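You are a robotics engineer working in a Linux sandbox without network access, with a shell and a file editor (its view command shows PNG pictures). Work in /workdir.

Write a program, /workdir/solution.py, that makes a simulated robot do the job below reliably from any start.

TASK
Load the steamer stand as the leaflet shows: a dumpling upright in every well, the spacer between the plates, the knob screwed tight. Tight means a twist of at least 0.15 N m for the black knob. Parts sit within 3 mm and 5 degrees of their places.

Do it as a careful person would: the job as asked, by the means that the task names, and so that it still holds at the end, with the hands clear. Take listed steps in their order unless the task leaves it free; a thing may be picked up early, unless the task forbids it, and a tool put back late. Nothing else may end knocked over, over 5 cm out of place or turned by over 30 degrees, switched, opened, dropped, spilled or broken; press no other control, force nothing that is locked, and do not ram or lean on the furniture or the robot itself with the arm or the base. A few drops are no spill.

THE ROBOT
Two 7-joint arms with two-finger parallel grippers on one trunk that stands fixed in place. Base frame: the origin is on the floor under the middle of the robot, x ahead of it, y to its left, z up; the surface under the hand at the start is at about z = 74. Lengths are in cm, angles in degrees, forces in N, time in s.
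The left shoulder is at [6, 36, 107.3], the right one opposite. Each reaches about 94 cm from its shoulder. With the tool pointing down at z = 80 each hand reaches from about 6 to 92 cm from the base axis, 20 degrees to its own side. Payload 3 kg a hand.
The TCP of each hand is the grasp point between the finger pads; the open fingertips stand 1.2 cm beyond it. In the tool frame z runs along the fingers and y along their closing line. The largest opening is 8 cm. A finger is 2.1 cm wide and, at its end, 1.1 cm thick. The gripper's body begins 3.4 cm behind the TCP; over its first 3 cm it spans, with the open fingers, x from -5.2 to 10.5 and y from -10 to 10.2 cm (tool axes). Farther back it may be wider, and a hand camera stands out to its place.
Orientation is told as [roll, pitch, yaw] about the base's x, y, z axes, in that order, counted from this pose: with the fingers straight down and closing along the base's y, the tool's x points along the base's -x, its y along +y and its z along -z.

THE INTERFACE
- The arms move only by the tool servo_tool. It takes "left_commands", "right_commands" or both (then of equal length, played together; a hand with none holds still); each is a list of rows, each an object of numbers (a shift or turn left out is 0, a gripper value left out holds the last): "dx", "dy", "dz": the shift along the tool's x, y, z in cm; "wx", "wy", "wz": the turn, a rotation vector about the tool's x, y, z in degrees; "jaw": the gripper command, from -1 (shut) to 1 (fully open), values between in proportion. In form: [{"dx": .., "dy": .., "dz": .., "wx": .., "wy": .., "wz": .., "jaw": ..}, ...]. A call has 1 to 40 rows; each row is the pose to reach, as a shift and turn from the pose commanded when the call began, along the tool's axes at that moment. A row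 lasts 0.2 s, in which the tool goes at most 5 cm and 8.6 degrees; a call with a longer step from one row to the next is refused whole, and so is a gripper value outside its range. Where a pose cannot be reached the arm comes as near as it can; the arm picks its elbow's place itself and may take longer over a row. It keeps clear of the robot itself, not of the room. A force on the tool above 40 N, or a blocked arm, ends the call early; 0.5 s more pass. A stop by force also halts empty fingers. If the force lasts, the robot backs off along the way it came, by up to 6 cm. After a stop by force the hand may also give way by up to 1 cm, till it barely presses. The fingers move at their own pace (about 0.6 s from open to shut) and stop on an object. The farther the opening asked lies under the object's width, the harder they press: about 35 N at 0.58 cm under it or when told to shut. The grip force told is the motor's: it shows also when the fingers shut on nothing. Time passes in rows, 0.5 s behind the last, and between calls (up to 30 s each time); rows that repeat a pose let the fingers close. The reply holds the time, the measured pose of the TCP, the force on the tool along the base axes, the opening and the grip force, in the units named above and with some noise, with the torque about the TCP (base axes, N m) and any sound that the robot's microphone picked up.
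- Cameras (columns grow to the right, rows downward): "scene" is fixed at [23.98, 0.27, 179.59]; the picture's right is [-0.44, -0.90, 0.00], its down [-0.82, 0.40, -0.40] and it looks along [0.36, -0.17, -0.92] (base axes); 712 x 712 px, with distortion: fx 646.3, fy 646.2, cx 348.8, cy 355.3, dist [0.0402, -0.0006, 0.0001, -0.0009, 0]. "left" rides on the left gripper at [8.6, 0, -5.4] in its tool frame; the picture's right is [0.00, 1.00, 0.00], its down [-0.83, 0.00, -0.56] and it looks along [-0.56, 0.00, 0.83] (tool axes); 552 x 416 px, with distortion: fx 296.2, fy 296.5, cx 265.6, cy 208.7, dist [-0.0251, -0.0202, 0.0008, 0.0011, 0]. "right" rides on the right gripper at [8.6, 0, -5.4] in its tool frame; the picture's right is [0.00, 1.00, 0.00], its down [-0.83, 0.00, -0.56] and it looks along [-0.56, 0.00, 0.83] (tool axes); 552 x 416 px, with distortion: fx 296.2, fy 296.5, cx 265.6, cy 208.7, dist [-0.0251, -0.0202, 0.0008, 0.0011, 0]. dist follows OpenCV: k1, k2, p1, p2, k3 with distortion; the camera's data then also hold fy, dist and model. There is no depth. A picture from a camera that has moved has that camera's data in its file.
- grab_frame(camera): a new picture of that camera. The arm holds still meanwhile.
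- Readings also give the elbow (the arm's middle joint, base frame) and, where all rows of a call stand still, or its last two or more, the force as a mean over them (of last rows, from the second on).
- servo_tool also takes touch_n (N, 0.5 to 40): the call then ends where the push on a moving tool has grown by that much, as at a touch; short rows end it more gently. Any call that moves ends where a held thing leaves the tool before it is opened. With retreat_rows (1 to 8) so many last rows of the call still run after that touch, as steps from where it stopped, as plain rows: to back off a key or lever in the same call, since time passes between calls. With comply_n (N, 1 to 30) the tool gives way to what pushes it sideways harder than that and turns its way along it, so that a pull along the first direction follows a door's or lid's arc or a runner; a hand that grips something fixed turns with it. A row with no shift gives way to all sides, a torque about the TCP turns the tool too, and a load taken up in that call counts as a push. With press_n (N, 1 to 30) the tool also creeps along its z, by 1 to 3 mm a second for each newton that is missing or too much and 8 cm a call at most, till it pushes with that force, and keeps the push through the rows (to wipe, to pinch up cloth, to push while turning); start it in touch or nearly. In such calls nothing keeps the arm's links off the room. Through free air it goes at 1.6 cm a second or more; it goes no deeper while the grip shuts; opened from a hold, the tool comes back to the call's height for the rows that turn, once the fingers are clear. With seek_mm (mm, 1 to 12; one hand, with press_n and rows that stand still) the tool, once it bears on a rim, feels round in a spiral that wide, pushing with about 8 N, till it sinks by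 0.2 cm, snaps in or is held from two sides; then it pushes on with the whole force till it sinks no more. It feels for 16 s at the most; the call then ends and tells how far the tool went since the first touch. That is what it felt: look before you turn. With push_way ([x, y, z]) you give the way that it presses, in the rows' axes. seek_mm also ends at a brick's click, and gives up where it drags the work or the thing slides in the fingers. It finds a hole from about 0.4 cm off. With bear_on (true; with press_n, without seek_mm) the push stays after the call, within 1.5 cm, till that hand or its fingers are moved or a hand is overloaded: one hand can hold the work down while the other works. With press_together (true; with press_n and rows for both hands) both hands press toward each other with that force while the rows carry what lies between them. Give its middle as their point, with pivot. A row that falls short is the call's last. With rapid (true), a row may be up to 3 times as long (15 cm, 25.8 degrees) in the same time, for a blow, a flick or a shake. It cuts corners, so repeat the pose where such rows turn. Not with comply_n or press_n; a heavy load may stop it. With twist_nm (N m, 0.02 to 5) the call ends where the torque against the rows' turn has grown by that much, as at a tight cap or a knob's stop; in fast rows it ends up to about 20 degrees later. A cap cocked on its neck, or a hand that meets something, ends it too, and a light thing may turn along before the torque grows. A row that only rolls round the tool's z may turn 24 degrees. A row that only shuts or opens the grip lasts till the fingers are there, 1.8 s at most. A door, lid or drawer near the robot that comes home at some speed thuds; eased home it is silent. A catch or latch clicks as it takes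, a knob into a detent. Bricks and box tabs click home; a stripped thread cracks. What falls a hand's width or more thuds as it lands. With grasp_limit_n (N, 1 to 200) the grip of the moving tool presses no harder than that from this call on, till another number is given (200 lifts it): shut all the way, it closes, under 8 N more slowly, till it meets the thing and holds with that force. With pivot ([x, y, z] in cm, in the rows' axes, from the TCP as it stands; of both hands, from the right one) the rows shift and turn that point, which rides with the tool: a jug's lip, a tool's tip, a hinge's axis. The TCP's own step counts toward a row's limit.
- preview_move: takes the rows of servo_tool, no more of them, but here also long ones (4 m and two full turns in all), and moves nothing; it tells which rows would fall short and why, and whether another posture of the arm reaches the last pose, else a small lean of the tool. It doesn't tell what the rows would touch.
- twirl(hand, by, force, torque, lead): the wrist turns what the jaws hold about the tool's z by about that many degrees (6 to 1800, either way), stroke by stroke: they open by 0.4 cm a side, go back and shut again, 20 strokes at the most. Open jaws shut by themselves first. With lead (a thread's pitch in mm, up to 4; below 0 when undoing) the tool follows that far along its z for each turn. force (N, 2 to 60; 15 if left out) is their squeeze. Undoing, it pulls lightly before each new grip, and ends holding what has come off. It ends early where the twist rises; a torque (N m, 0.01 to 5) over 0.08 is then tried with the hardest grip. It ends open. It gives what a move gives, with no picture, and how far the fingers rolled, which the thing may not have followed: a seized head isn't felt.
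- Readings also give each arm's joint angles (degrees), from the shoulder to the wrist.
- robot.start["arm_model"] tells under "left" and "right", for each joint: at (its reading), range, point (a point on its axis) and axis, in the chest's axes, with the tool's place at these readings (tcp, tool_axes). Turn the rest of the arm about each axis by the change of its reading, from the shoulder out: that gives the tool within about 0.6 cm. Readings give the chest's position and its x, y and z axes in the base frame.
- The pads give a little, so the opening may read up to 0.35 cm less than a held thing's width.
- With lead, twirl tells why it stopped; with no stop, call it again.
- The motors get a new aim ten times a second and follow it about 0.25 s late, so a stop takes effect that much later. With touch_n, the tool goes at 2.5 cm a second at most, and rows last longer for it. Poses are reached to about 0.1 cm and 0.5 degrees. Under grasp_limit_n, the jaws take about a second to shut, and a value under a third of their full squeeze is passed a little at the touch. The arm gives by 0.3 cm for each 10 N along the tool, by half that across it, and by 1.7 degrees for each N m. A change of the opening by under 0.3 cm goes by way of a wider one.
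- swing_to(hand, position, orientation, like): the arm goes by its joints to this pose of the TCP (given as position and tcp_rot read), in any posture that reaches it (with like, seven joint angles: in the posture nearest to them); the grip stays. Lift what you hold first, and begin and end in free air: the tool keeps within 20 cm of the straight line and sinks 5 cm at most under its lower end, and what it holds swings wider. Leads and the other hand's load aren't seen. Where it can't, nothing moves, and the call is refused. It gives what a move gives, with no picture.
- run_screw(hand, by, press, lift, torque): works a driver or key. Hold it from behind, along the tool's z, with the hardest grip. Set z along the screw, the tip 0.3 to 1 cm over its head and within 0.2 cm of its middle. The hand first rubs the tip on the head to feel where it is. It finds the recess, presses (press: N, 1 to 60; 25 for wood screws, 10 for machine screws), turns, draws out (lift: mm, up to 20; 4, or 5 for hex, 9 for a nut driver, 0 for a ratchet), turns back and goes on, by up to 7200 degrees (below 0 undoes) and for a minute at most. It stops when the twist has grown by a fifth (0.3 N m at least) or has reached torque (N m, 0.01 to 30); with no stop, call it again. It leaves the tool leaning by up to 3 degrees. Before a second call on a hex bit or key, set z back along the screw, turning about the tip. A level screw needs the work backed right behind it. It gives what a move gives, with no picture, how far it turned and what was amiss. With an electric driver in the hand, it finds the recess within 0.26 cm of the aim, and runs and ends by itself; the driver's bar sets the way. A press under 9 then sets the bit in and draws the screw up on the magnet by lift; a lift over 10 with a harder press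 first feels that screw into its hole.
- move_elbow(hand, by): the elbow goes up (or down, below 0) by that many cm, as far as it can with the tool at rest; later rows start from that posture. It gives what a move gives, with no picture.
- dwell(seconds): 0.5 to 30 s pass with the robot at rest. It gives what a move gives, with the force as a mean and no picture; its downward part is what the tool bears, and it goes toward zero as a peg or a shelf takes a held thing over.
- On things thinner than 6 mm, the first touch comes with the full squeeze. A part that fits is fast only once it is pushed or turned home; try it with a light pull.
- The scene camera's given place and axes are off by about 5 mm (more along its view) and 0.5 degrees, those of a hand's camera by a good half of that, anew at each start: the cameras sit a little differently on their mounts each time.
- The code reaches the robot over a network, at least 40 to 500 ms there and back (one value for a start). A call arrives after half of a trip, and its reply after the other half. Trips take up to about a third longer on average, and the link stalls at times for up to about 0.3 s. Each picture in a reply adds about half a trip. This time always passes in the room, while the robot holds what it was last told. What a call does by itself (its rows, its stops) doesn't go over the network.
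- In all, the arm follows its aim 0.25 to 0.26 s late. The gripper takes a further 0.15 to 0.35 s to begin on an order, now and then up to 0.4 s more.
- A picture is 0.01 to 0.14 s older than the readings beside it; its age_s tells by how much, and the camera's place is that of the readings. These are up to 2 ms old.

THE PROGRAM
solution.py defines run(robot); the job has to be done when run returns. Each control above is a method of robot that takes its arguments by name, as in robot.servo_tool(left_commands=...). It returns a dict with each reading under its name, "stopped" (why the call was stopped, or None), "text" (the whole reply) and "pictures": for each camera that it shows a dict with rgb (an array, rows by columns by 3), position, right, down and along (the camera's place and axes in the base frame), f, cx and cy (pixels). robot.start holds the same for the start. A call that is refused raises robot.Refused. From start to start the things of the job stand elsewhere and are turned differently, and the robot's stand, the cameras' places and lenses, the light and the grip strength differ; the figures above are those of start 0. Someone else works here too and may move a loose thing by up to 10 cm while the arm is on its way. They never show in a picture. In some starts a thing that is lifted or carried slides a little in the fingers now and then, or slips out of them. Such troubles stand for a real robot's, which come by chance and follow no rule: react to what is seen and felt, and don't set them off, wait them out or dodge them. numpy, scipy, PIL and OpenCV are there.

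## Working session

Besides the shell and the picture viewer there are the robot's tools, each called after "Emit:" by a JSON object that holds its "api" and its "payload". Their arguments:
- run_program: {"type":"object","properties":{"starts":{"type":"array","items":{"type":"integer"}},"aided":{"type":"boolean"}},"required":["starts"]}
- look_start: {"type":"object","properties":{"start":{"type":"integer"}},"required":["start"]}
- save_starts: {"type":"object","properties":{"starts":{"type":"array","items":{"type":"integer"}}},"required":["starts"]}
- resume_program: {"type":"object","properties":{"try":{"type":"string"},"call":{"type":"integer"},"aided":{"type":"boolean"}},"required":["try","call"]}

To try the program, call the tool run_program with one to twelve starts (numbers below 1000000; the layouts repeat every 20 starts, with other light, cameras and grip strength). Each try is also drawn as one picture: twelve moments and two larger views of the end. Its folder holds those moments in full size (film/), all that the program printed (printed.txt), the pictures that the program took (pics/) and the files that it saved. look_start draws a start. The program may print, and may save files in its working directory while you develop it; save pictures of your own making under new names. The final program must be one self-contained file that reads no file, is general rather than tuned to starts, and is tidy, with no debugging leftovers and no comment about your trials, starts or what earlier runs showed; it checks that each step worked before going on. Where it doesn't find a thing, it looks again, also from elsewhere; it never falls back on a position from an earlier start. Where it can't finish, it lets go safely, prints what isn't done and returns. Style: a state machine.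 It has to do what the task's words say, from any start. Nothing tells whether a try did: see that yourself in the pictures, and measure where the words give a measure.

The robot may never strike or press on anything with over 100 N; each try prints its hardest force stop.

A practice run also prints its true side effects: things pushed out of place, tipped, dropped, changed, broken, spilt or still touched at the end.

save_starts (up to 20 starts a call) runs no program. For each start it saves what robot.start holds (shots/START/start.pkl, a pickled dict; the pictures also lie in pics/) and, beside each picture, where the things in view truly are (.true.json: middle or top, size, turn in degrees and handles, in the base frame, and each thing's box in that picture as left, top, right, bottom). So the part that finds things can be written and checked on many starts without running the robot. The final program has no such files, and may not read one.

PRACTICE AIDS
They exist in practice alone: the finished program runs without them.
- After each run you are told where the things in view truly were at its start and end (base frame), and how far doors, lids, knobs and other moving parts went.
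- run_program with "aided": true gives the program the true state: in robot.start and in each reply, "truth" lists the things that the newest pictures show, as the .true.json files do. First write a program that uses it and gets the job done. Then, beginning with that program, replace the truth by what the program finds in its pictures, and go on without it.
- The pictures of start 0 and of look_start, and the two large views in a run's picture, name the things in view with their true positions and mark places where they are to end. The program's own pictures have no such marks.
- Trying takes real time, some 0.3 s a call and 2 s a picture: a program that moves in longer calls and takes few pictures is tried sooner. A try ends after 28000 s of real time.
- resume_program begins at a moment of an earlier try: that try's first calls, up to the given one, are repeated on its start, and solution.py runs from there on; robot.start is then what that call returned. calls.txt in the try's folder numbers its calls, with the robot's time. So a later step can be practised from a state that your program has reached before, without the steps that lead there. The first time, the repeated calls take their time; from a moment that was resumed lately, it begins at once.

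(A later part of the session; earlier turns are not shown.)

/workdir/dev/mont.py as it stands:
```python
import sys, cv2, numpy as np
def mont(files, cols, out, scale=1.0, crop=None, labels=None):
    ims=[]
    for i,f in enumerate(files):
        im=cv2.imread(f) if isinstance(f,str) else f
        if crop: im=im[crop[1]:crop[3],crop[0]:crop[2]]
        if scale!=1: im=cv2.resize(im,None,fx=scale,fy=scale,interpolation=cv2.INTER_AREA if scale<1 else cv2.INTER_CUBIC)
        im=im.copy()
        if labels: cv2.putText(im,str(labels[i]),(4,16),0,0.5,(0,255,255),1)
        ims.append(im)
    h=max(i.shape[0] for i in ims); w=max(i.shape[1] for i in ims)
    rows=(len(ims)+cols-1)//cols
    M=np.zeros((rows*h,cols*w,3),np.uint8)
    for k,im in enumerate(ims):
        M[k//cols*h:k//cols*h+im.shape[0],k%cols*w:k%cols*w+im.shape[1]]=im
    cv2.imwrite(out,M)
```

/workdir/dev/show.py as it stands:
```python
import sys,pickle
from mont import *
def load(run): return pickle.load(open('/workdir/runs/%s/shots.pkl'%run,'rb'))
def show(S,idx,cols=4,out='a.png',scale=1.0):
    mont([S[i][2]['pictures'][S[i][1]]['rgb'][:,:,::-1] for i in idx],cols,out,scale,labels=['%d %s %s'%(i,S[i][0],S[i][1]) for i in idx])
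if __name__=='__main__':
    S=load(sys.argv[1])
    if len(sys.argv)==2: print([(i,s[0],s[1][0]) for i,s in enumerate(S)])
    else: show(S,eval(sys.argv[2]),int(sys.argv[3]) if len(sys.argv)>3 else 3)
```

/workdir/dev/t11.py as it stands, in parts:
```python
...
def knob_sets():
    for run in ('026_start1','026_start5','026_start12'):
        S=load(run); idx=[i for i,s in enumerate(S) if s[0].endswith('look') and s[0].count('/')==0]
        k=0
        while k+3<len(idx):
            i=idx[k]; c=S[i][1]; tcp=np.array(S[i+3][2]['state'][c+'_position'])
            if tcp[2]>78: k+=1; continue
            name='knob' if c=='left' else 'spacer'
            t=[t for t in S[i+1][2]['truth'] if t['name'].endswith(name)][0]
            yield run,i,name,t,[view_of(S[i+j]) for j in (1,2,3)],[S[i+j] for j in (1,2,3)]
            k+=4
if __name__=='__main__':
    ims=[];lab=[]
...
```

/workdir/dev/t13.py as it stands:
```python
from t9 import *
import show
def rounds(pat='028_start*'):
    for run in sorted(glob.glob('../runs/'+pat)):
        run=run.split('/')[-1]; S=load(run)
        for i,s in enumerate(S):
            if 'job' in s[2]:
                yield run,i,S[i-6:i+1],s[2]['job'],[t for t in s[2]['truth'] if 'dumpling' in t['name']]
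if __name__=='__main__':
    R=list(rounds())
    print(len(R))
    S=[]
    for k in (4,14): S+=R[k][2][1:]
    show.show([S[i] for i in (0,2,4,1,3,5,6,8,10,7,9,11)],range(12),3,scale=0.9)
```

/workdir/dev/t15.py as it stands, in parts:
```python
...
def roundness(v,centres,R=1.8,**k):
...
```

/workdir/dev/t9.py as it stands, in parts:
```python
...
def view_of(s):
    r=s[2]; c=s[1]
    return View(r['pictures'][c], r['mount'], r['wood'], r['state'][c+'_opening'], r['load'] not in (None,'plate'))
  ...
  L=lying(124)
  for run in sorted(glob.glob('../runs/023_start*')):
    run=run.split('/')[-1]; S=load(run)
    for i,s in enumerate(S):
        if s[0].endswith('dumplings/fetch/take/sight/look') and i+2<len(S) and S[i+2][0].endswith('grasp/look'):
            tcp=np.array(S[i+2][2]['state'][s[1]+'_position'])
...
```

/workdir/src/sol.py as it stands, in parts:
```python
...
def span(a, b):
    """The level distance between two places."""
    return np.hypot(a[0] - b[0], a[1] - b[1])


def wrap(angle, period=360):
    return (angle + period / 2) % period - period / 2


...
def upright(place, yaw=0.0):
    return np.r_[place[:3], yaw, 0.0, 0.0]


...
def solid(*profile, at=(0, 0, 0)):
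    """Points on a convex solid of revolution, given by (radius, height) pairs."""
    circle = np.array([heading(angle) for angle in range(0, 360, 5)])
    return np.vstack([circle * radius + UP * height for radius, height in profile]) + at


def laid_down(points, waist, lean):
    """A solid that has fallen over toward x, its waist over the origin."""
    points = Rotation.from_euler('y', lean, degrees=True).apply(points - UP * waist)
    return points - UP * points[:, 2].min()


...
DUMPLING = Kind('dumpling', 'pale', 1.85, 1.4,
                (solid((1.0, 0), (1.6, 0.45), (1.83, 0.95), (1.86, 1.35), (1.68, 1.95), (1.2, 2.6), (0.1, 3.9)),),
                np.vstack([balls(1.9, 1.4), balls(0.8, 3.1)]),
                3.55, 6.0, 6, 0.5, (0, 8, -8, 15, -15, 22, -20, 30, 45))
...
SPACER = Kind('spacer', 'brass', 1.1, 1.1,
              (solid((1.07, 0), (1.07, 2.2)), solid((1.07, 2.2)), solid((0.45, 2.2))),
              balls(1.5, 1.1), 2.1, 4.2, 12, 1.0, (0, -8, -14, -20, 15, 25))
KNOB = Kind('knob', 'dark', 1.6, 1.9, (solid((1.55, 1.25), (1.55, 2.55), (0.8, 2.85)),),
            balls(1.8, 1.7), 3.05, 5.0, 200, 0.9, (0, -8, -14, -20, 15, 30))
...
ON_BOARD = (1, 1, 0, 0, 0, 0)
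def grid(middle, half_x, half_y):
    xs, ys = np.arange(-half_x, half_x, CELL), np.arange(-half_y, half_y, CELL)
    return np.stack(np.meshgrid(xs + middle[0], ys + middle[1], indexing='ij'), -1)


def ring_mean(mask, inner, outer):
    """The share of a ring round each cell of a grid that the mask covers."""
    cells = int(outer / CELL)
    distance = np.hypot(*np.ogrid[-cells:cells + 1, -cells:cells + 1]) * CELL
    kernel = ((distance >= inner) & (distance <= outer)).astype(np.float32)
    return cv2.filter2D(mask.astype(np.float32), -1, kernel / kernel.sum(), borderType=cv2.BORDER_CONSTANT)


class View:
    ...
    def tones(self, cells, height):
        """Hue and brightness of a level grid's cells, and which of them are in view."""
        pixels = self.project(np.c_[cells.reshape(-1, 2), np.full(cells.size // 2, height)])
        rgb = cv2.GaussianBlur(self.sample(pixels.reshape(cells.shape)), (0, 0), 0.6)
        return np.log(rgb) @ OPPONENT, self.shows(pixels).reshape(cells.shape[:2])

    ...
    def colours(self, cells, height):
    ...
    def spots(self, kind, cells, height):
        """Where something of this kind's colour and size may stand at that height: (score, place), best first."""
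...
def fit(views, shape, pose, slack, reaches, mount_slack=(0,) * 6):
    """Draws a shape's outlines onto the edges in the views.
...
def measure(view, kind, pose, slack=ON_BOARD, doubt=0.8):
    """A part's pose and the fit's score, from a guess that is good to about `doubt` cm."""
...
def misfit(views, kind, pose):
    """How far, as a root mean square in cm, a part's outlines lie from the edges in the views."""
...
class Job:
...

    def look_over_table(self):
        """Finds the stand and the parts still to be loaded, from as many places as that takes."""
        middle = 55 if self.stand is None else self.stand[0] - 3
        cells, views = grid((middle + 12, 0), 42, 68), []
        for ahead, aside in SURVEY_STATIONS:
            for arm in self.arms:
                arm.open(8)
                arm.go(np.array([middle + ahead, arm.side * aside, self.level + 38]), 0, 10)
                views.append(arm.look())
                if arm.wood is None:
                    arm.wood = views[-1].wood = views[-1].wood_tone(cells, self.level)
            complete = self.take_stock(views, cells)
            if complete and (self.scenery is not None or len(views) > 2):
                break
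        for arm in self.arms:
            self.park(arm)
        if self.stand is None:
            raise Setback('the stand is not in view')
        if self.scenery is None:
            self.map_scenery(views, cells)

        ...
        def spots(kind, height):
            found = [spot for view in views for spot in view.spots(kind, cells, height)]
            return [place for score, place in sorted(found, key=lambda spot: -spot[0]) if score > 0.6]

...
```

```bash
cd /workdir/dev; cat t11.py; cat > t18.py <<'E'
from t9 import *
from t11 import knob_sets
BULK={'dumpling':DUMPLING.shape[0],'spacer':SPACER.shape[0],'knob':np.vstack([KNOB.shape[0],solid((0.75,0))])}
RESTS={'dumpling':(49,100,124),'spacer':(90,),'knob':(63,90,180)}
def test(views,kind,place):
    st=replace(kind,shape=kind.shape[:1])
    standing=fit(views,st.shape,upright(place),ON_BOARD,(10,6,4,4))[0]
    m0=misfit(views,st,standing); out=[]
    for lean in RESTS[kind.name]:
        k=replace(kind,shape=(laid_down(BULK[kind.name],kind.waist,lean),))
        ps=[fit(views,k.shape,upright(standing,yaw),(1,1,0,30,0,0),(10,6,4))[0] for yaw in range(0,360,40)]
        out.append(min((misfit(views,k,p)/m0,lean,p[3]%360) for p in ps))
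    return m0,out
def dumpling_sets(pats):
  for pat in pats:
   for run in sorted(glob.glob('../runs/'+pat)):
    run=run.split('/')[-1]; S=load(run)
    for i,s in enumerate(S):
        if s[0].endswith('take/sight/look') and i+2<len(S) and S[i+2][0].endswith('grasp/look') and S[i+1][0].endswith('grasp/look') and S[i+2][2].get('truth'):
            tcp=np.array(S[i+2][2]['state'][s[1]+'_position'])
            t=min([t for t in S[i+2][2]['truth'] if 'tilt' in t],key=lambda t:span(t['centre'],tcp))
            kind={'dumpling':DUMPLING,'spacer':SPACER,'knob':KNOB}.get(t['name'].split()[-1])
            if kind: yield run,i,kind,t,[view_of(S[i+k]) for k in range(3)],np.r_[tcp[:2],75.0]
if __name__=='__main__':
    for run,i,kind,t,V,p in dumpling_sets(sys.argv[1:]):
        t0=time.time(); m0,out=test(V,kind,p)
        print(kind.name,'tilt',t['tilt'],'best %.2f'%min(out)[0],run[4:],i,'m0 %.3f'%m0,' '.join('%.2f@%d/%.0f'%o for o in out),'%.1fs'%(time.time()-t0),flush=True)
E
(python t18.py '027_*' '025_*' > o1.txt &  python t18.py '023_*' '028_*' > o2.txt; wait); cat o1.txt o2.txt | grep -v "tilt 0 "; for k in dumpling spacer knob; do cat o1.txt o2.txt | grep "^$k tilt 0 " | sort -k5 -n | head -6;  cat o1.txt o2.txt | grep -c "^$k tilt 0 "; done
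```

```text
from t9 import *
from mont import mont
def knob_sets():
    for run in ('026_start1','026_start5','026_start12'):
        S=load(run); idx=[i for i,s in enumerate(S) if s[0].endswith('look') and s[0].count('/')==0]
        k=0
        while k+3<len(idx):
            i=idx[k]; c=S[i][1]; tcp=np.array(S[i+3][2]['state'][c+'_position'])
            if tcp[2]>78: k+=1; continue
            name='knob' if c=='left' else 'spacer'
            t=[t for t in S[i+1][2]['truth'] if t['name'].endswith(name)][0]
            yield run,i,name,t,[view_of(S[i+j]) for j in (1,2,3)],[S[i+j] for j in (1,2,3)]
            k+=4
if __name__=='__main__':
    ims=[];lab=[]
    for run,i,name,t,V,s in knob_sets():
        if name=='knob' and (run.endswith('12') or (run.endswith('5') and t['tilt']==90 and len(ims)<8)):
            for v,ss in list(zip(V,s))[1:]:
                u=v.project(np.array([t['centre']]))[0].astype(int); im=np.pad(ss[2]['pictures'][ss[1]]['rgb'][:,:,::-1],((100,100),(100,100),(0,0)))
                ims.append(np.uint8(np.clip(im[u[1]+20:u[1]+180,u[0]+20:u[0]+180]*1.6,0,255))); lab.append('%s %d t%d'%(run[9:],i,t['tilt']))
    mont(ims,6,'a.png',1.7,labels=lab)
dumpling tilt 124 best 0.56 start18 88 m0 0.169 0.80@49/241 0.77@100/268 0.56@124/285 1.1s
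dumpling tilt 49 best 0.48 start18 97 m0 0.188 0.50@49/120 0.62@100/357 0.48@124/6 1.4s
dumpling tilt 49 best 0.48 start18 105 m0 0.190 0.51@49/120 0.60@100/358 0.48@124/3 1.4s
dumpling tilt 124 best 0.63 start5 35 m0 0.152 0.95@49/245 1.01@100/78 0.63@124/208 1.0s
dumpling tilt 124 best 0.61 start5 42 m0 0.154 0.96@49/312 1.02@100/355 0.61@124/208 0.9s
dumpling tilt 124 best 0.64 start5 49 m0 0.151 1.00@49/215 1.05@100/78 0.64@124/208 1.2s
dumpling tilt 124 best 0.64 start5 56 m0 0.152 0.93@49/245 0.99@100/223 0.64@124/207 1.4s
dumpling tilt 124 best 0.70 start1 85 m0 0.142 0.85@49/258 0.99@100/46 0.70@124/303 0.9s
dumpling tilt 124 best 0.69 start1 90 m0 0.142 0.83@49/197 0.97@100/47 0.69@124/310 0.9s
dumpling tilt 124 best 0.78 start1 96 m0 0.141 0.78@49/194 0.96@100/48 0.79@124/315 0.9s
dumpling tilt 124 best 0.67 start5 49 m0 0.137 0.85@49/286 1.02@100/120 0.67@124/358 1.0s
dumpling tilt 124 best 0.64 start6 35 m0 0.149 0.94@49/245 1.05@100/39 0.64@124/286 1.2s
dumpling tilt 100 best 0.51 start22 68 m0 0.169 0.51@49/231 0.69@100/38 0.55@124/38 0.8s
dumpling tilt 0 best 0.94 start27 36 m0 0.085 0.94@49/262 1.33@100/32 1.09@124/50 0.9s
dumpling tilt 0 best 0.96 start14 25 m0 0.082 0.96@49/273 1.30@100/43 1.10@124/88 1.4s
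dumpling tilt 0 best 0.96 start18 35 m0 0.208 0.97@49/204 1.04@100/354 0.96@124/308 1.5s
dumpling tilt 0 best 0.97 start14 30 m0 0.082 0.97@49/226 1.29@100/354 1.09@124/40 1.3s
dumpling tilt 0 best 1.02 start5 30 m0 0.189 1.11@49/74 1.08@100/273 1.02@124/44 0.9s
dumpling tilt 0 best 1.07 start1 29 m0 0.199 1.09@49/325 1.15@100/210 1.07@124/107 1.2s
154
spacer tilt 0 best 1.32 start14 40 m0 0.088 1.32@90/236 0.5s
spacer tilt 0 best 1.39 start13 40 m0 0.090 1.39@90/40 0.5s
spacer tilt 0 best 1.50 start12 44 m0 0.094 1.50@90/18 0.3s
spacer tilt 0 best 1.52 start15 41 m0 0.085 1.52@90/236 0.4s
spacer tilt 0 best 1.52 start18 46 m0 0.076 1.52@90/44 0.3s
spacer tilt 0 best 1.53 start16 41 m0 0.075 1.53@90/35 0.4s
17
knob tilt 0 best 0.77 start5 102 m0 0.131 0.77@63/224 0.99@90/194 1.27@180/144 0.9s
knob tilt 0 best 0.86 start5 96 m0 0.121 0.86@63/225 0.95@90/71 1.34@180/302 1.1s
knob tilt 0 best 0.96 start17 73 m0 0.115 0.96@63/117 1.19@90/318 1.46@180/11 0.9s
knob tilt 0 best 0.97 start2 72 m0 0.105 0.97@63/132 1.21@90/200 1.57@180/215 1.2s
knob tilt 0 best 1.01 start13 69 m0 0.112 1.01@63/154 1.34@90/93 1.49@180/241 1.3s
knob tilt 0 best 1.02 start14 69 m0 0.102 1.02@63/231 1.22@90/205 1.55@180/197 1.0s
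16
```

```bash
cd /workdir/dev; cat > t19.py <<'E'
from t13 import *
from t18 import BULK,RESTS
def test(views,kind,place,zs=0):
    st=replace(kind,shape=kind.shape[:1])
    standing=fit(views,st.shape,upright(place),(1,1,zs,0,0,0),(8,5,3,3))[0]
    m0=misfit(views,st,standing); out=[]
    for lean in RESTS[kind.name]:
        k=replace(kind,shape=(laid_down(BULK[kind.name],kind.waist,lean),))
        ps=[fit(views,k.shape,upright(standing-[0,0,0.3*(zs>0),0,0,0],yaw),(1,1,zs,30,0,0),(6,4,3))[0] for yaw in range(0,360,30)]
        out.append(min((misfit(views,k,p)/m0,lean,p[3]%360) for p in ps))
    return m0,out
if __name__=='__main__':
  seen=set()
  for run,i,S,job,T in rounds():
    for t in T:
        key=(run,round(t['centre'][0]),round(t['centre'][1]),t['tilt']//10)
        if span(t['centre'],job['stand'])>17 or key in seen or t['centre'][2]<70: continue
        seen.add(key)
        board=t['centre'][2]<78
        p=np.r_[t['centre'][:2],75.0 if board else t['centre'][2]-1.95+0.4*(t['tilt']>60)]
        txt=''
        for ks in ((2,4,6),(1,3,5)):
            m0,out=test([view_of(S[k]) for k in ks],DUMPLING,p,0 if board else 0.5)
            txt+=' | m0 %.3f '%m0+' '.join('%.2f@%d/%.0f'%o for o in out)
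        print('board' if board else 'plate','tilt %3d'%t['tilt'],run[9:],i,txt,flush=True)
E
python t19.py | sort -k1,1 -k3,3n
```

```text
board tilt   0 22 35  | m0 inf nan@49/0 nan@100/0 nan@124/0 | m0 0.122 1.76@49/6 1.82@100/196 1.42@124/360
board tilt   0 27 35  | m0 inf nan@49/0 nan@100/0 nan@124/0 | m0 0.125 1.51@49/25 1.63@100/176 1.33@124/360
board tilt   0 27 55  | m0 0.100 1.10@49/193 1.41@100/45 1.09@124/65 | m0 0.154 1.18@49/200 1.12@100/87 1.03@124/56
board tilt   0 33 36  | m0 inf nan@49/0 nan@100/0 nan@124/0 | m0 0.107 1.87@49/240 1.82@100/274 1.55@124/13
board tilt   0 33 36  | m0 inf nan@49/0 nan@100/0 nan@124/0 | m0 inf nan@49/0 nan@100/0 nan@124/0
board tilt 100 22 45  | m0 0.232 0.57@49/249 0.65@100/33 0.57@124/44 | m0 0.259 0.67@49/218 0.71@100/30 0.70@124/24
board tilt 124 20 45  | m0 0.203 0.50@49/217 0.65@100/39 0.50@124/43 | m0 0.250 0.67@49/228 0.74@100/12 0.67@124/12
board tilt 124 20 75  | m0 0.218 0.42@49/187 0.56@100/15 0.39@124/32 | m0 0.237 0.47@49/190 0.46@100/28 0.47@124/20
board tilt 124 33 46  | m0 inf nan@49/0 nan@100/0 nan@124/0 | m0 0.239 0.84@49/228 0.91@100/281 0.82@124/334
board tilt 124 33 83  | m0 inf nan@49/0 nan@100/0 nan@124/0 | m0 0.264 0.58@49/149 0.54@100/319 0.52@124/87
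plate tilt   0 20 65  | m0 0.146 1.03@49/256 1.23@100/52 1.10@124/22 | m0 0.153 1.14@49/143 1.11@100/20 1.12@124/239
plate tilt   0 27 65  | m0 0.109 1.21@49/29 1.49@100/63 1.19@124/111 | m0 0.115 1.20@49/285 1.05@100/277 1.17@124/38
plate tilt   0 27 75  | m0 0.111 1.35@49/308 1.42@100/34 1.16@124/54 | m0 0.119 1.06@49/287 1.02@100/281 1.02@124/131
plate tilt   0 27 75  | m0 0.136 0.88@49/174 1.11@100/358 1.00@124/22 | m0 0.137 1.24@49/209 1.30@100/107 1.23@124/355
plate tilt   1 27 35  | m0 0.162 0.92@49/200 1.00@100/54 0.91@124/307 | m0 0.161 1.12@49/202 1.08@100/19 1.09@124/316
plate tilt   2 20 35  | m0 0.179 1.03@49/234 1.15@100/56 1.02@124/277 | m0 0.151 1.26@49/105 1.22@100/264 1.16@124/340
plate tilt   2 22 35  | m0 0.157 1.12@49/242 1.19@100/35 1.04@124/276 | m0 0.136 1.28@49/208 1.23@100/180 1.15@124/117
plate tilt   2 27 45  | m0 0.171 0.88@49/212 0.90@100/177 0.86@124/308 | m0 0.164 1.11@49/276 1.02@100/239 0.99@124/123
plate tilt   2 33 66  | m0 0.106 1.40@49/322 1.60@100/89 1.28@124/89 | m0 0.105 1.39@49/113 1.43@100/298 1.18@124/330
plate tilt   2 39 35  | m0 0.177 0.88@49/216 1.00@100/61 0.87@124/327 | m0 0.153 1.13@49/208 1.13@100/240 1.12@124/125
plate tilt   2 39 45  | m0 0.188 0.93@49/202 1.01@100/329 0.90@124/357 | m0 0.175 1.10@49/213 0.97@100/240 1.02@124/271
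plate tilt   2 39 55  | m0 0.145 0.92@49/218 1.21@100/54 1.06@124/64 | m0 0.173 1.12@49/163 1.09@100/256 0.98@124/33
plate tilt  23 22 55  | m0 0.133 1.00@49/201 1.05@100/87 0.90@124/110 | m0 0.186 0.89@49/164 0.87@100/331 0.80@124/11
plate tilt  24 27 65  | m0 0.174 0.92@49/310 0.96@100/120 0.85@124/114 | m0 0.175 1.07@49/192 1.03@100/119 0.99@124/300
plate tilt  72 39 65  | m0 0.144 1.07@49/158 1.23@100/267 1.16@124/286 | m0 0.180 0.95@49/293 0.85@100/256 0.83@124/308
plate tilt  93 27 45  | m0 0.155 0.87@49/157 0.95@100/16 1.00@124/12 | m0 0.228 0.69@49/219 0.64@100/23 0.74@124/30
plate tilt  95 20 55  | m0 0.177 0.98@49/191 0.89@100/66 0.90@124/51 | m0 0.192 0.83@49/149 0.73@100/54 0.73@124/28
plate tilt  95 27 55  | m0 0.225 0.67@49/154 0.69@100/19 0.72@124/7 | m0 0.230 0.77@49/261 0.66@100/26 0.79@124/178
plate tilt  98 33 66  | m0 0.154 0.93@49/111 0.67@100/337 0.89@124/348 | m0 0.157 0.87@49/258 0.82@100/336 0.86@124/347
plate tilt 100 33 56  | m0 0.142 0.99@49/110 0.69@100/342 0.88@124/336 | m0 0.149 0.98@49/239 0.89@100/335 0.91@124/343
```

```bash
cd /workdir/dev; cat > t20.py <<'E'
from t18 import *
def test2(views,kind,place):
    st=replace(kind,shape=(BULK[kind.name],))
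    standing=fit(views,kind.shape[:1],upright(place),ON_BOARD,(10,6,4,4))[0]
    m0=min(misfit(views,st,standing),misfit(views,replace(kind,shape=kind.shape[:1]),standing)); out=[]
    for lean in RESTS[kind.name]:
        k=replace(kind,shape=(laid_down(BULK[kind.name],kind.waist,lean),))
        ps=[fit(views,k.shape,upright(standing,yaw),(1,1,0,30,0,0),(10,6,4))[0] for yaw in range(0,360,30)]
        out.append(min((misfit(views,k,p)/m0,lean,p[3]%360) for p in ps))
    return m0,out
for run,i,name,t,V,s in knob_sets():
    if name=='knob':
        p=np.r_[t['centre'][:2],75.0]
        txt=''
        for vs in (V[:2],V):
            m0,out=test2(vs,KNOB,p); txt+=' | m0 %.3f '%m0+' '.join('%.2f@%d/%.0f'%o for o in out)
        print('tilt %3d'%t['tilt'],run[9:],i,txt,' sc',[round(measure(v,KNOB,upright(p))[1],2) for v in V],flush=True)
for run,i,kind,t,V,p in dumpling_sets(['023_start5','023_start2','027_start17']):
    if kind is KNOB:
        txt=''
        for vs in (V[:2],V):
            m0,out=test2(vs,KNOB,p); txt+=' | m0 %.3f '%m0+' '.join('%.2f@%d/%.0f'%o for o in out)
        print('tilt %3d'%t['tilt'],run[9:],i,txt,' sc',[round(measure(v,KNOB,upright(p))[1],2) for v in V],flush=True)
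E
python t20.py | sort -k2,2n | sed 's/np.float64//g'
```

```text
tilt   0 1 28  | m0 0.113 0.95@63/103 1.10@90/325 1.30@180/162 | m0 0.110 1.23@63/148 1.29@90/113 1.61@180/56  sc [(0.89), (0.91), (0.81)]
tilt   0 1 32  | m0 0.111 0.90@63/143 1.07@90/357 1.26@180/106 | m0 0.117 1.17@63/196 1.31@90/6 1.51@180/321  sc [(0.89), (0.85), (0.81)]
tilt   0 1 40  | m0 0.076 1.31@63/117 1.58@90/353 1.83@180/83 | m0 0.091 1.39@63/146 1.46@90/117 1.96@180/190  sc [(0.89), (0.91), (0.76)]
tilt   0 12 25  | m0 0.105 1.05@63/183 1.20@90/345 1.36@180/201 | m0 0.103 1.18@63/180 1.27@90/97 1.74@180/206  sc [(0.93), (0.94), (0.85)]
tilt   0 12 29  | m0 0.087 1.08@63/215 1.30@90/242 1.66@180/19 | m0 0.090 1.41@63/216 1.51@90/142 2.05@180/339  sc [(0.93), (0.83), (0.76)]
tilt   0 17 73  | m0 0.111 0.87@63/94 1.13@90/306 1.29@180/131 | m0 0.115 0.96@63/117 1.14@90/95 1.46@180/151  sc [(1.0), (0.91), (0.69)]
tilt   0 2 72  | m0 0.093 0.95@63/144 1.20@90/346 1.32@180/239 | m0 0.100 1.02@63/132 1.28@90/187 1.65@180/25  sc [(0.93), (0.88), (0.88)]
tilt   0 5 102  | m0 0.108 0.79@63/224 1.16@90/76 1.18@180/16 | m0 0.106 0.95@63/224 1.29@90/74 1.56@180/194  sc [(0.93), (0.84), (0.68)]
tilt   0 5 25  | m0 0.100 1.05@63/121 1.22@90/213 1.45@180/66 | m0 0.100 1.17@63/148 1.31@90/208 1.68@180/202  sc [(0.96), (0.93), (0.77)]
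tilt   0 5 29  | m0 0.079 1.01@63/109 1.39@90/327 1.64@180/279 | m0 0.083 1.25@63/122 1.46@90/328 2.03@180/333  sc [(0.85), (0.98), (0.83)]
tilt   0 5 96  | m0 0.101 0.86@63/226 1.17@90/77 1.25@180/169 | m0 0.095 1.01@63/224 1.37@90/77 1.71@180/202  sc [(0.85), (0.86), (0.77)]
tilt  63 12 45  | m0 0.088 0.59@63/201 1.19@90/206 1.42@180/300 | m0 0.108 0.53@63/205 1.18@90/209 1.54@180/188  sc [(0.68), (0.82), (0.67)]
tilt  90 1 36  | m0 0.157 0.96@63/111 0.56@90/347 1.25@180/344 | m0 0.181 0.88@63/199 0.56@90/340 1.32@180/7  sc [(0.57), (0.72), (0.58)]
tilt  90 1 44  | m0 0.198 0.64@63/275 0.45@90/177 0.92@180/225 | m0 0.178 0.86@63/198 0.50@90/179 1.03@180/155  sc [(0.54), (0.51), (0.67)]
tilt  90 1 48  | m0 0.208 0.61@63/278 0.44@90/181 0.89@180/250 | m0 0.165 0.86@63/278 0.52@90/181 1.10@180/51  sc [(0.46), (0.51), (0.78)]
tilt  90 1 52  | m0 0.170 0.73@63/101 0.53@90/197 1.10@180/30 | m0 0.160 0.97@63/178 0.63@90/200 1.17@180/268  sc [(0.57), (0.51), (0.72)]
tilt  90 12 33  | m0 0.149 1.03@63/136 0.56@90/13 1.37@180/314 | m0 0.166 0.89@63/247 0.54@90/8 1.37@180/172  sc [(0.64), (0.8), (0.76)]
tilt  90 12 37  | m0 0.165 0.82@63/313 0.56@90/195 1.21@180/202 | m0 0.149 1.01@63/182 0.59@90/198 1.35@180/209  sc [(0.54), (0.56), (0.8)]
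tilt  90 12 41  | m0 0.177 0.70@63/104 0.44@90/211 0.92@180/212 | m0 0.170 0.87@63/159 0.41@90/211 0.94@180/287  sc [(0.57), (0.6), (0.79)]
tilt  90 5 33  | m0 0.172 0.72@63/259 0.54@90/159 0.96@180/37 | m0 0.158 0.91@63/336 0.55@90/159 1.06@180/102  sc [(0.67), (0.48), (0.6)]
tilt  90 5 37  | m0 0.174 0.76@63/159 0.48@90/164 0.99@180/118 | m0 0.187 0.77@63/164 0.40@90/162 0.85@180/309  sc [(0.52), (0.5), (0.74)]
tilt  90 5 41  | m0 0.175 0.74@63/267 0.49@90/165 0.89@180/23 | m0 0.177 0.84@63/119 0.45@90/165 0.87@180/37  sc [(0.67), (0.45), (0.74)]
tilt  90 5 45  | m0 0.190 0.75@63/269 0.50@90/166 0.94@180/15 | m0 0.174 0.88@63/179 0.51@90/166 0.97@180/47  sc [(0.56), (0.46), (0.66)]
tilt  90 5 49  | m0 0.164 0.75@63/271 0.55@90/169 1.06@180/22 | m0 0.156 0.94@63/188 0.59@90/166 1.21@180/180  sc [(0.56), (0.51), (0.85)]
tilt 180 12 49  | m0 0.139 0.63@63/171 0.85@90/164 0.41@180/249 | m0 0.181 0.75@63/171 0.74@90/168 0.40@180/23  sc [(0.57), (0.69), (0.57)]
```

```bash
cd /workdir/dev; cat > t21.py <<'E'
from t15 import *
rows=[]
for pat in sys.argv[1:]:
  for run in sorted(glob.glob('../runs/'+pat)):
    run=run.split('/')[-1]; S=load(run); seenkeys=set()
    for i,s in enumerate(S):
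        if 'look_over_table' in s[0] and s[2].get('truth') and s[2]['wood'] is not None and i>1:
            v=view_of(s); T=[t for t in s[2]['truth'] if 'tilt' in t]
            cells=grid((68,0),42,68)
            for kind in (DUMPLING,SPACER,KNOB):
              for sc,p in v.spots(kind,cells,75.0):
                ts=[t for t in T if t['name'].endswith(kind.name)]
                t=min(ts,key=lambda t:span(t['centre'],p)) if ts else None
                ok=t and span(t['centre'],p)<1.6 and t['centre'][2]<78
                key=(kind.name,s[1],round(p[0]),round(p[1]),round(v.place[0]),round(v.place[1]))
                if key in seenkeys: continue
                seenkeys.add(key)
                C=np.array([[*c,76.4] for c in grid(p,0.8,0.8).reshape(-1,2)])
                rd=0
                if kind is DUMPLING: rd=(roundness(v,C,eps=0.03,sig=0.5)-0.5*roundness(v,C,R=1.4,eps=0.03,sig=0.5)).max()
                print(kind.name,'ok' if ok else 'FALSE','%.2f %.2f %.2f'%(sc,rd,measure(v,kind,upright(p))[1]),run,i,p[:2],t and t['tilt'],flush=True)
E
(python t21.py '027_*' '025_*' > o1.txt &  python t21.py '023_*' '028_*' > o2.txt; wait); for k in dumpling spacer knob; do echo $k; cat o1.txt o2.txt | grep "^$k FALSE" | sort -k3,3nr | awk '$3>0.55' | head -24; echo;  cat o1.txt o2.txt | grep "^$k ok" | sort -k3,3n | head -8; cat o1.txt o2.txt | grep "^$k ok" | sort -k4,4n | head -4; cat o1.txt o2.txt | grep -c "^$k ok"; done
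```

```text
dumpling
dumpling FALSE 0.80 0.16 0.00 027_start15 63 [97.5  7. ] 0
dumpling FALSE 0.80 0.22 0.00 023_start7 2 [104.5    9.25] 0
dumpling FALSE 0.79 0.18 0.00 028_start27 2 [104.5   8.5] 0
dumpling FALSE 0.78 0.18 0.00 023_start2 2 [94.5   9.25] 0
dumpling FALSE 0.75 0.15 0.00 027_start16 2 [100.75   8.75] 0
dumpling FALSE 0.75 0.18 0.73 023_start9 89 [42.75  3.25] 0
dumpling FALSE 0.74 0.15 0.00 028_start22 2 [95.25  9.5 ] 0
dumpling FALSE 0.74 0.18 0.58 023_start9 91 [42.5  3.5] 0
dumpling FALSE 0.72 0.17 0.46 023_start14 91 [38.   3.5] 0
dumpling FALSE 0.72 0.18 0.00 023_start5 2 [96.25  9.5 ] 0
dumpling FALSE 0.72 0.23 0.64 023_start9 93 [42.75  3.75] 0
dumpling FALSE 0.71 0.12 0.15 023_start14 89 [37.75 41.75] 0
dumpling FALSE 0.71 0.12 0.43 023_start14 95 [37.75 41.25] 0
dumpling FALSE 0.71 0.18 0.54 023_start14 89 [38.    3.25] 0
dumpling FALSE 0.71 0.19 0.00 025_start5 2 [96.25  9.5 ] 0
dumpling FALSE 0.71 0.24 0.62 028_start22 59 [95.25  9.25] 100
dumpling FALSE 0.70 0.20 0.00 023_start8 48 [90.25 58.  ] 0
dumpling FALSE 0.69 0.11 0.00 025_start1 42 [84.5 -1. ] 0
dumpling FALSE 0.69 0.21 0.62 023_start5 32 [96.    9.25] 2
dumpling FALSE 0.69 0.22 0.00 023_start4 43 [95.  63.5] 0
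dumpling FALSE 0.69 0.22 0.62 025_start5 28 [96.   9.5] 0
dumpling FALSE 0.68 0.12 0.50 023_start9 89 [43.5 24.5] 0
dumpling FALSE 0.68 0.18 0.00 023_start7 48 [89.5   8.75] 0
dumpling FALSE 0.68 0.19 0.62 025_start5 40 [96.    9.25] 124

dumpling ok 0.46 0.08 0.00 023_start14 2 [50.   -4.25] 0
dumpling ok 0.47 0.20 0.00 025_start11 3 [ 51.  -23.5] 0
dumpling ok 0.47 0.27 0.67 023_start13 3 [ 50.75 -18.75] 0
dumpling ok 0.58 0.24 0.75 023_start5 42 [ 71.5  -16.75] 0
dumpling ok 0.62 0.40 0.60 025_start5 28 [69.25 -4.25] 0
dumpling ok 0.62 0.44 0.62 025_start12 32 [58.5  -8.25] 0
dumpling ok 0.64 0.25 0.00 025_start5 28 [ 70. -16.] 0
dumpling ok 0.65 0.28 0.00 023_start5 32 [ 70.   -16.25] 0
dumpling ok 0.46 0.08 0.00 023_start14 2 [50.   -4.25] 0
dumpling ok 0.47 0.20 0.00 025_start11 3 [ 51.  -23.5] 0
dumpling ok 0.58 0.24 0.75 023_start5 42 [ 71.5  -16.75] 0
dumpling ok 0.64 0.25 0.00 025_start5 28 [ 70. -16.] 0
307
spacer
spacer FALSE 0.84 0.00 0.50 023_start12 32 [55.5  62.25] 0
spacer FALSE 0.84 0.00 0.50 023_start8 99 [60.5  56.75] 0
spacer FALSE 0.84 0.00 0.63 025_start1 27 [55.5  62.25] 0
spacer FALSE 0.83 0.00 0.50 023_start8 97 [60.5  56.75] 0
spacer FALSE 0.83 0.00 0.64 023_start6 105 [55.5 67.5] 0
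spacer FALSE 0.83 0.00 0.67 025_start1 41 [55.5  62.25] 0
spacer FALSE 0.83 0.00 0.77 023_start4 21 [65.25 62.25] 0
spacer FALSE 0.82 0.00 0.41 027_start18 86 [55.75 56.5 ] 0
spacer FALSE 0.82 0.00 0.57 023_start1 72 [55.5 62. ] 0
spacer FALSE 0.82 0.00 0.63 023_start8 48 [60.5 56.5] 0
spacer FALSE 0.81 0.00 0.33 023_start14 97 [52.   67.75] 0
spacer FALSE 0.81 0.00 0.38 027_start17 2 [60.   56.75] 0
spacer FALSE 0.81 0.00 0.53 025_start4 21 [65.25 62.25] 0
spacer FALSE 0.81 0.00 0.60 023_start8 95 [60.25 56.75] 0
spacer FALSE 0.81 0.00 0.65 023_start6 103 [55.5  67.25] 0
spacer FALSE 0.81 0.00 0.67 027_start18 38 [55.5 56.5] 0
spacer FALSE 0.81 0.00 0.67 027_start18 63 [55.5 56.5] 0
spacer FALSE 0.80 0.00 0.26 023_start14 93 [52.75 67.75] 0
spacer FALSE 0.80 0.00 0.37 023_start14 91 [52.75 67.75] 0
spacer FALSE 0.80 0.00 0.48 023_start12 32 [58.25 66.25] 0
spacer FALSE 0.80 0.00 0.55 023_start1 72 [58.25 55.5 ] 0
spacer FALSE 0.80 0.00 0.56 025_start1 2 [57.5  56.25] 0
spacer FALSE 0.80 0.00 0.63 023_start4 43 [65.25 62.25] 0
spacer FALSE 0.80 0.00 0.63 025_start12 32 [55.5  62.25] 0

spacer ok 0.49 0.00 0.80 028_start33 28 [ 70.   -19.25] 0
spacer ok 0.57 0.00 0.00 023_start10 2 [ 68.   -13.25] 0
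spacer ok 0.76 0.00 0.00 028_start33 70 [ 70.   -19.75] 0
spacer ok 0.79 0.00 0.56 027_start17 2 [ 81.5 -18.5] 0
spacer ok 0.82 0.00 1.00 027_start18 38 [ 75.25 -18.75] 0
spacer ok 0.84 0.00 1.00 023_start4 2 [ 88.25 -14.5 ] 0
spacer ok 0.85 0.00 1.00 025_start4 2 [ 88.25 -14.5 ] 0
spacer ok 0.86 0.00 1.00 023_start12 32 [ 77. -14.] 0
spacer ok 0.49 0.00 0.80 028_start33 28 [ 70.   -19.25] 0
spacer ok 0.57 0.00 0.00 023_start10 2 [ 68.   -13.25] 0
spacer ok 0.76 0.00 0.00 028_start33 70 [ 70.   -19.75] 0
spacer ok 0.79 0.00 0.56 027_start17 2 [ 81.5 -18.5] 0
81
knob
knob FALSE 0.85 0.00 0.18 023_start14 90 [37.25 -1.75] 0
knob FALSE 0.80 0.00 0.33 023_start14 98 [37.5  10.75] 0
knob FALSE 0.78 0.00 0.12 023_start9 100 [43.   8.5] 0
knob FALSE 0.78 0.00 0.64 027_start15 63 [37.25 32.5 ] 0
knob FALSE 0.72 0.00 0.38 023_start14 96 [37.5  -1.75] 0
knob FALSE 0.70 0.00 0.25 023_start14 94 [37.5 10. ] 0
knob FALSE 0.70 0.00 0.50 023_start9 89 [43.25 40.  ] 0
knob FALSE 0.70 0.00 0.50 028_start33 28 [38.   35.75] 0
knob FALSE 0.69 0.00 0.33 023_start14 90 [37.5   9.75] 0
knob FALSE 0.67 0.00 0.46 028_start33 29 [38.25 -8.  ] 0
knob FALSE 0.65 0.00 0.27 023_start14 94 [37.   -1.75] 0
knob FALSE 0.65 0.00 0.50 028_start33 28 [38.  33.5] 0
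knob FALSE 0.63 0.00 0.28 027_start15 63 [38.25 46.  ] 0
knob FALSE 0.61 0.00 0.38 023_start9 94 [42.75 10.  ] 0
knob FALSE 0.60 0.00 0.23 023_start9 90 [43.    2.25] 0
knob FALSE 0.60 0.00 0.36 027_start19 66 [43.   37.75] 0
knob FALSE 0.60 0.00 0.44 023_start7 49 [43.5  9. ] 0
knob FALSE 0.59 0.00 0.25 023_start9 90 [43.    9.25] 0
knob FALSE 0.59 0.00 0.33 027_start19 84 [42.75 37.  ] 0
knob FALSE 0.57 0.00 0.35 027_start19 70 [43.    9.25] 0
knob FALSE 0.57 0.00 0.75 028_start33 71 [38.25  9.  ] 0
knob FALSE 0.56 0.00 0.36 025_start1 42 [43.5   9.25] 0

knob ok 0.80 0.00 0.85 028_start33 2 [72.25 25.75] 0
knob ok 0.81 0.00 1.00 028_start20 2 [71. 27.] 0
knob ok 0.82 0.00 1.00 028_start33 72 [72. 26.] 0
knob ok 0.83 0.00 1.00 023_start13 2 [71.75 25.75] 0
knob ok 0.84 0.00 1.00 023_start5 32 [81.   41.75] 0
knob ok 0.84 0.00 1.00 027_start15 63 [71.75 41.  ] 0
knob ok 0.85 0.00 1.00 025_start5 28 [81. 42.] 0
knob ok 0.85 0.00 1.00 027_start15 2 [72.   40.75] 0
knob ok 0.80 0.00 0.85 028_start33 2 [72.25 25.75] 0
knob ok 0.81 0.00 1.00 028_start20 2 [71. 27.] 0
knob ok 0.82 0.00 1.00 028_start33 72 [72. 26.] 0
knob ok 0.83 0.00 1.00 023_start13 2 [71.75 25.75] 0
51
```

```bash
cd /workdir/dev; cat > t22.py <<'E'
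from t9 import *
from mont import mont
def surveys(pats=('023_*','027_*','028_*')):
  for pat in pats:
    for run in sorted(glob.glob('../runs/'+pat)):
        run=run.split('/')[-1]; S=load(run)
        wood={s[1]:s[2]['wood'] for s in S if s[2]['wood'] is not None}
        V=[]
        for s in S:
            if 'look_over_table' not in s[0]: break
            s[2]['wood']=wood[s[1]]; V.append(view_of(s))
        yield run,V,S
if __name__=='__main__':
    ims=[];lab=[]
    for run,V,S in list(surveys())[::2][:12]:
        cells=grid((67,0),42,68); T=[v.tones(cells,74.5) for v in V]
        num=sum((t-v.wood)*s[...,None] for (t,s),v in zip(T,V)); den=sum(s for t,s in T)
        m=num/np.maximum(den,1)[...,None]
        im=np.uint8(np.clip(128+m*[500,500,200],0,255))*(den>0)[...,None]
        ims.append(np.uint8(im)[::-1,::-1]); lab.append(run)
    mont(ims,3,'a.png',labels=lab)
E
python t22.py
```

```text
(no output)
```

View /workdir/dev/a.png

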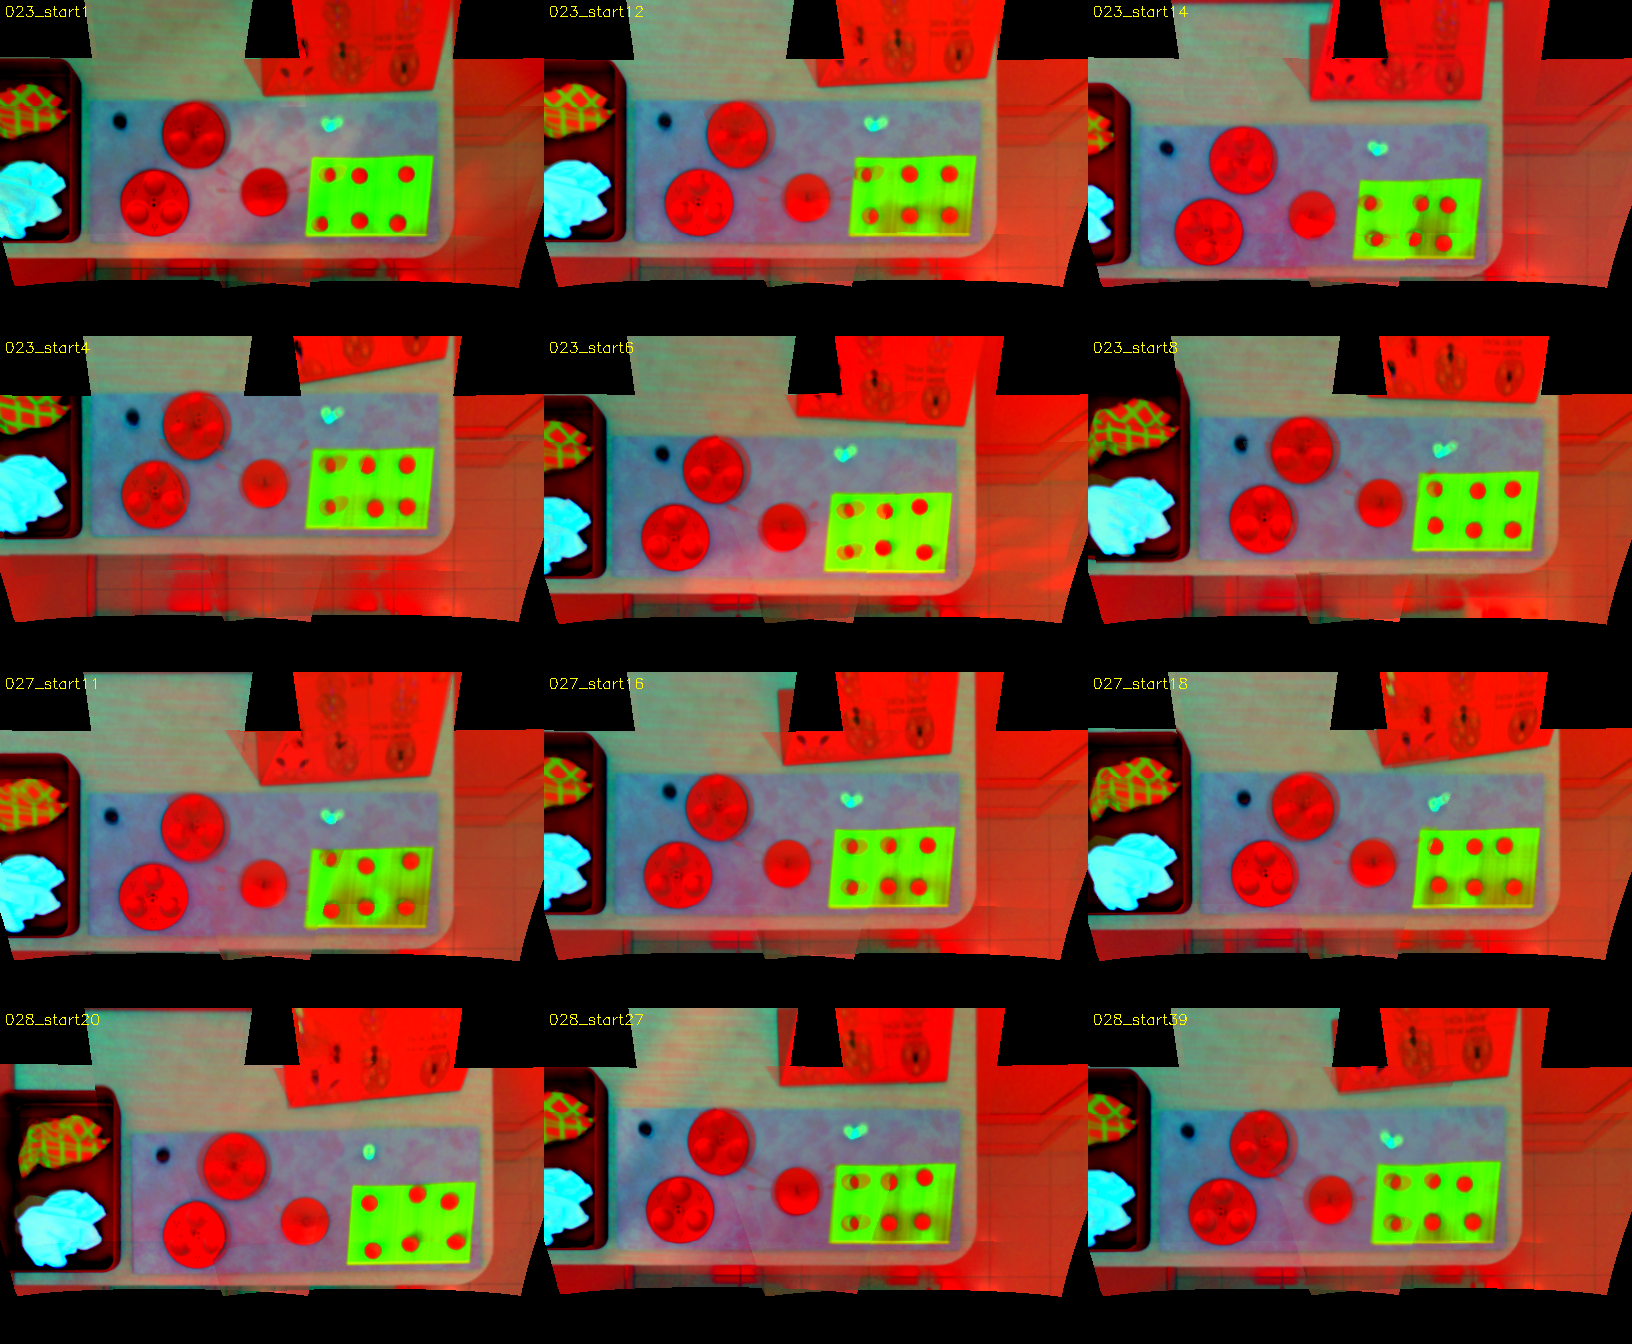

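```bash
cd /workdir/dev; cat > t23.py <<'E'
from t22 import *
def find_board(V,cells,thr):
    votes=0
    for v in V:
        t,seen=v.tones(cells,74.5); t=t-v.wood
        m=v.colours(cells,74.5)
        board=m['wood']&(t[...,0]-t[...,1]>-thr)&(np.hypot(t[...,0],t[...,1])<0.2)
        votes=votes+(board|m['leaf'])
    labels,n=ndimage.label(ring_mean(votes>0,0,1.5)>0.9)
    best=np.argmax(np.bincount(labels.ravel())[1:])+1
    return cv2.minAreaRect(np.float32(cells[labels==best]))
for run,V,S in surveys():
    cells=grid((67,0),42,68)
    tb=[t for s in S[:4] for t in s[2]['truth'] if t['name'].endswith('board')][0]['centre']
    d=abs(cells-tb[:2]); inb=(d[...,0]<16)&(d[...,1]<42); tab=(cells[...,0]>tb[0]+19)&(d[...,1]<42)
    txt=''
    for v in V[:2]:
        t,seen=v.tones(cells,74.5); t=t-v.wood; w=v.colours(cells,74.5)['wood']; f=t[...,0]-t[...,1]
        txt+=' b%s t%s'%(np.percentile(f[w&inb],[5,50]),np.percentile(f[w&tab],[50,95]) if (w&tab).any() else '')
    r=find_board(V,cells,0.06)
    print(run,np.array(r[0])-tb[:2],np.sort(r[1]),'%.1f'%wrap(r[2],90),txt)
E
python t23.py
```

```text
Traceback (most recent call last):
  File "/workdir/dev/t23.py", line 14, in <module>
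    tb=[t for s in S[:4] for t in s[2]['truth'] if t['name'].endswith('board')][0]['centre']
       ~~~~~~~~~~~~~~~~~~~~~~~~~~~~~~~~~~~~~~~~~~~~~~~~~~~~~~~~~~~~~~~~~~~~~~~~^^^
IndexError: list index out of range
```

```bash
cd /workdir/dev; sed -i "s/tb=\[t for s in S\[:4\].*/tb=np.array([t for s in S[:8] for t in s[2]['truth'] if t['name'].endswith('stand')][0]['centre'])+[5,0,0]/" t23.py; python t23.py
```

```text
023_start1 [-1.9   0.38] [37.84 87.67] -0.4  b[-0.01  0.03] t[-0.08 -0.07] b[-0.02  0.01] t[-0.06 -0.04]
023_start10 [14.66  1.39] [63.84 90.69] -1.4  b[0.05 0.08] t[-0.05 -0.03] b[-0.    0.03] t[-0.09 -0.05]
023_start12 [ 3.1  10.35] [ 44.69 106.04] -0.5  b[0.03 0.06] t[-0.06 -0.04] b[-0.02  0.02] t[-0.09 -0.05]
023_start13 [12.2  11.99] [ 69.03 109.3 ] -1.5  b[0.05 0.07] t[-0.05 -0.03] b[-0.    0.03] t[-0.09 -0.05]
023_start14 [13.07  2.07] [68.65 98.93] -1.4  b[0.04 0.07] t[-0.05 -0.03] b[0.   0.04] t[-0.07 -0.05]
023_start2 [-1.7   4.57] [ 39.   103.25] 0.0  b[0.02 0.05] t[-0.07 -0.06] b[-0.01  0.03] t[-0.07 -0.04]
023_start4 [-2.95  9.61] [ 41.72 108.7 ] -0.5  b[0.02 0.05] t[-0.07 -0.05] b[-0.01  0.03] t[-0.08 -0.05]
023_start5 [-1.73  8.02] [ 39.17 105.55] 0.3  b[0.02 0.05] t[-0.07 -0.05] b[-0.01  0.03] t[-0.08 -0.04]
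023_start6 [-1.04  0.87] [40.12 85.47] -0.8  b[0.02 0.04] t[-0.07 -0.05] b[-0.02  0.02] t[-0.08 -0.05]
023_start7 [-3.16  7.99] [ 38.99 105.18] -0.6  b[0.02 0.06] t[-0.07 -0.05] b[-0.05  0.03] t[-0.08 -0.04]
023_start8 [-3.11 10.75] [ 45.57 100.13] -4.7  b[0.03 0.06] t[-0.06 -0.05] b[-0.03  0.02] t[-0.08 -0.05]
023_start9 [-1.38 -1.04] [39.28 91.34] -0.5  b[0.01 0.04] t[-0.07 -0.06] b[-0.    0.04] t[-0.07 -0.03]
027_start11 [-2.44  8.01] [66.35 93.79] -16.9  b[0.04 0.07] t[-0.06 -0.03] b[-0.    0.03] t[-0.08 -0.04]
027_start15 [12.59  5.06] [ 68.37 103.67] -0.6  b[0.04 0.07] t[-0.05 -0.03] b[0.   0.03] t[-0.08 -0.06]
027_start16 [0.27 6.42] [ 42.38 104.96] -0.3  b[0.03 0.06] t[-0.06 -0.05] b[-0.01  0.02] t[-0.08 -0.05]
027_start17 [ 1.29 12.38] [ 45.58 109.98] -1.1  b[0.03 0.05] t[-0.06 -0.05] b[-0.01  0.02] t[-0.09 -0.06]
027_start18 [2.5  7.31] [45.64 99.65] 0.3  b[0.04 0.06] t[-0.06 -0.04] b[-0.02  0.01] t[-0.09 -0.06]
027_start19 [0.25 7.66] [ 42.78 100.68] -0.7  b[0.03 0.06] t[-0.06 -0.05] b[-0.01  0.02] t[-0.09 -0.06]
028_start20 [12.34 14.01] [ 68.04 114.06] -1.4  b[0.05 0.07] t[-0.05 -0.03] b[0.   0.04] t[-0.08 -0.06]
028_start22 [-1.7   4.02] [ 38.8  101.63] 0.4  b[0.02 0.04] t[-0.08 -0.06] b[-0.03  0.03] t[-0.07 -0.04]
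028_start27 [-0.68  0.88] [43.87 90.17] 0.7  b[0.03 0.06] t[-0.07 -0.05] b[-0.04  0.02] t[-0.08 -0.05]
028_start33 [12.6   9.59] [ 68.27 108.06] -0.7  b[0.03 0.07] t[-0.04 -0.02] b[-0.01  0.03] t[-0.08 -0.05]
028_start39 [3.88 6.  ] [ 49.75 105.5 ] 0.0  b[0.03 0.06] t[-0.06 -0.05] b[-0.01  0.02] t[-0.09 -0.06]
```

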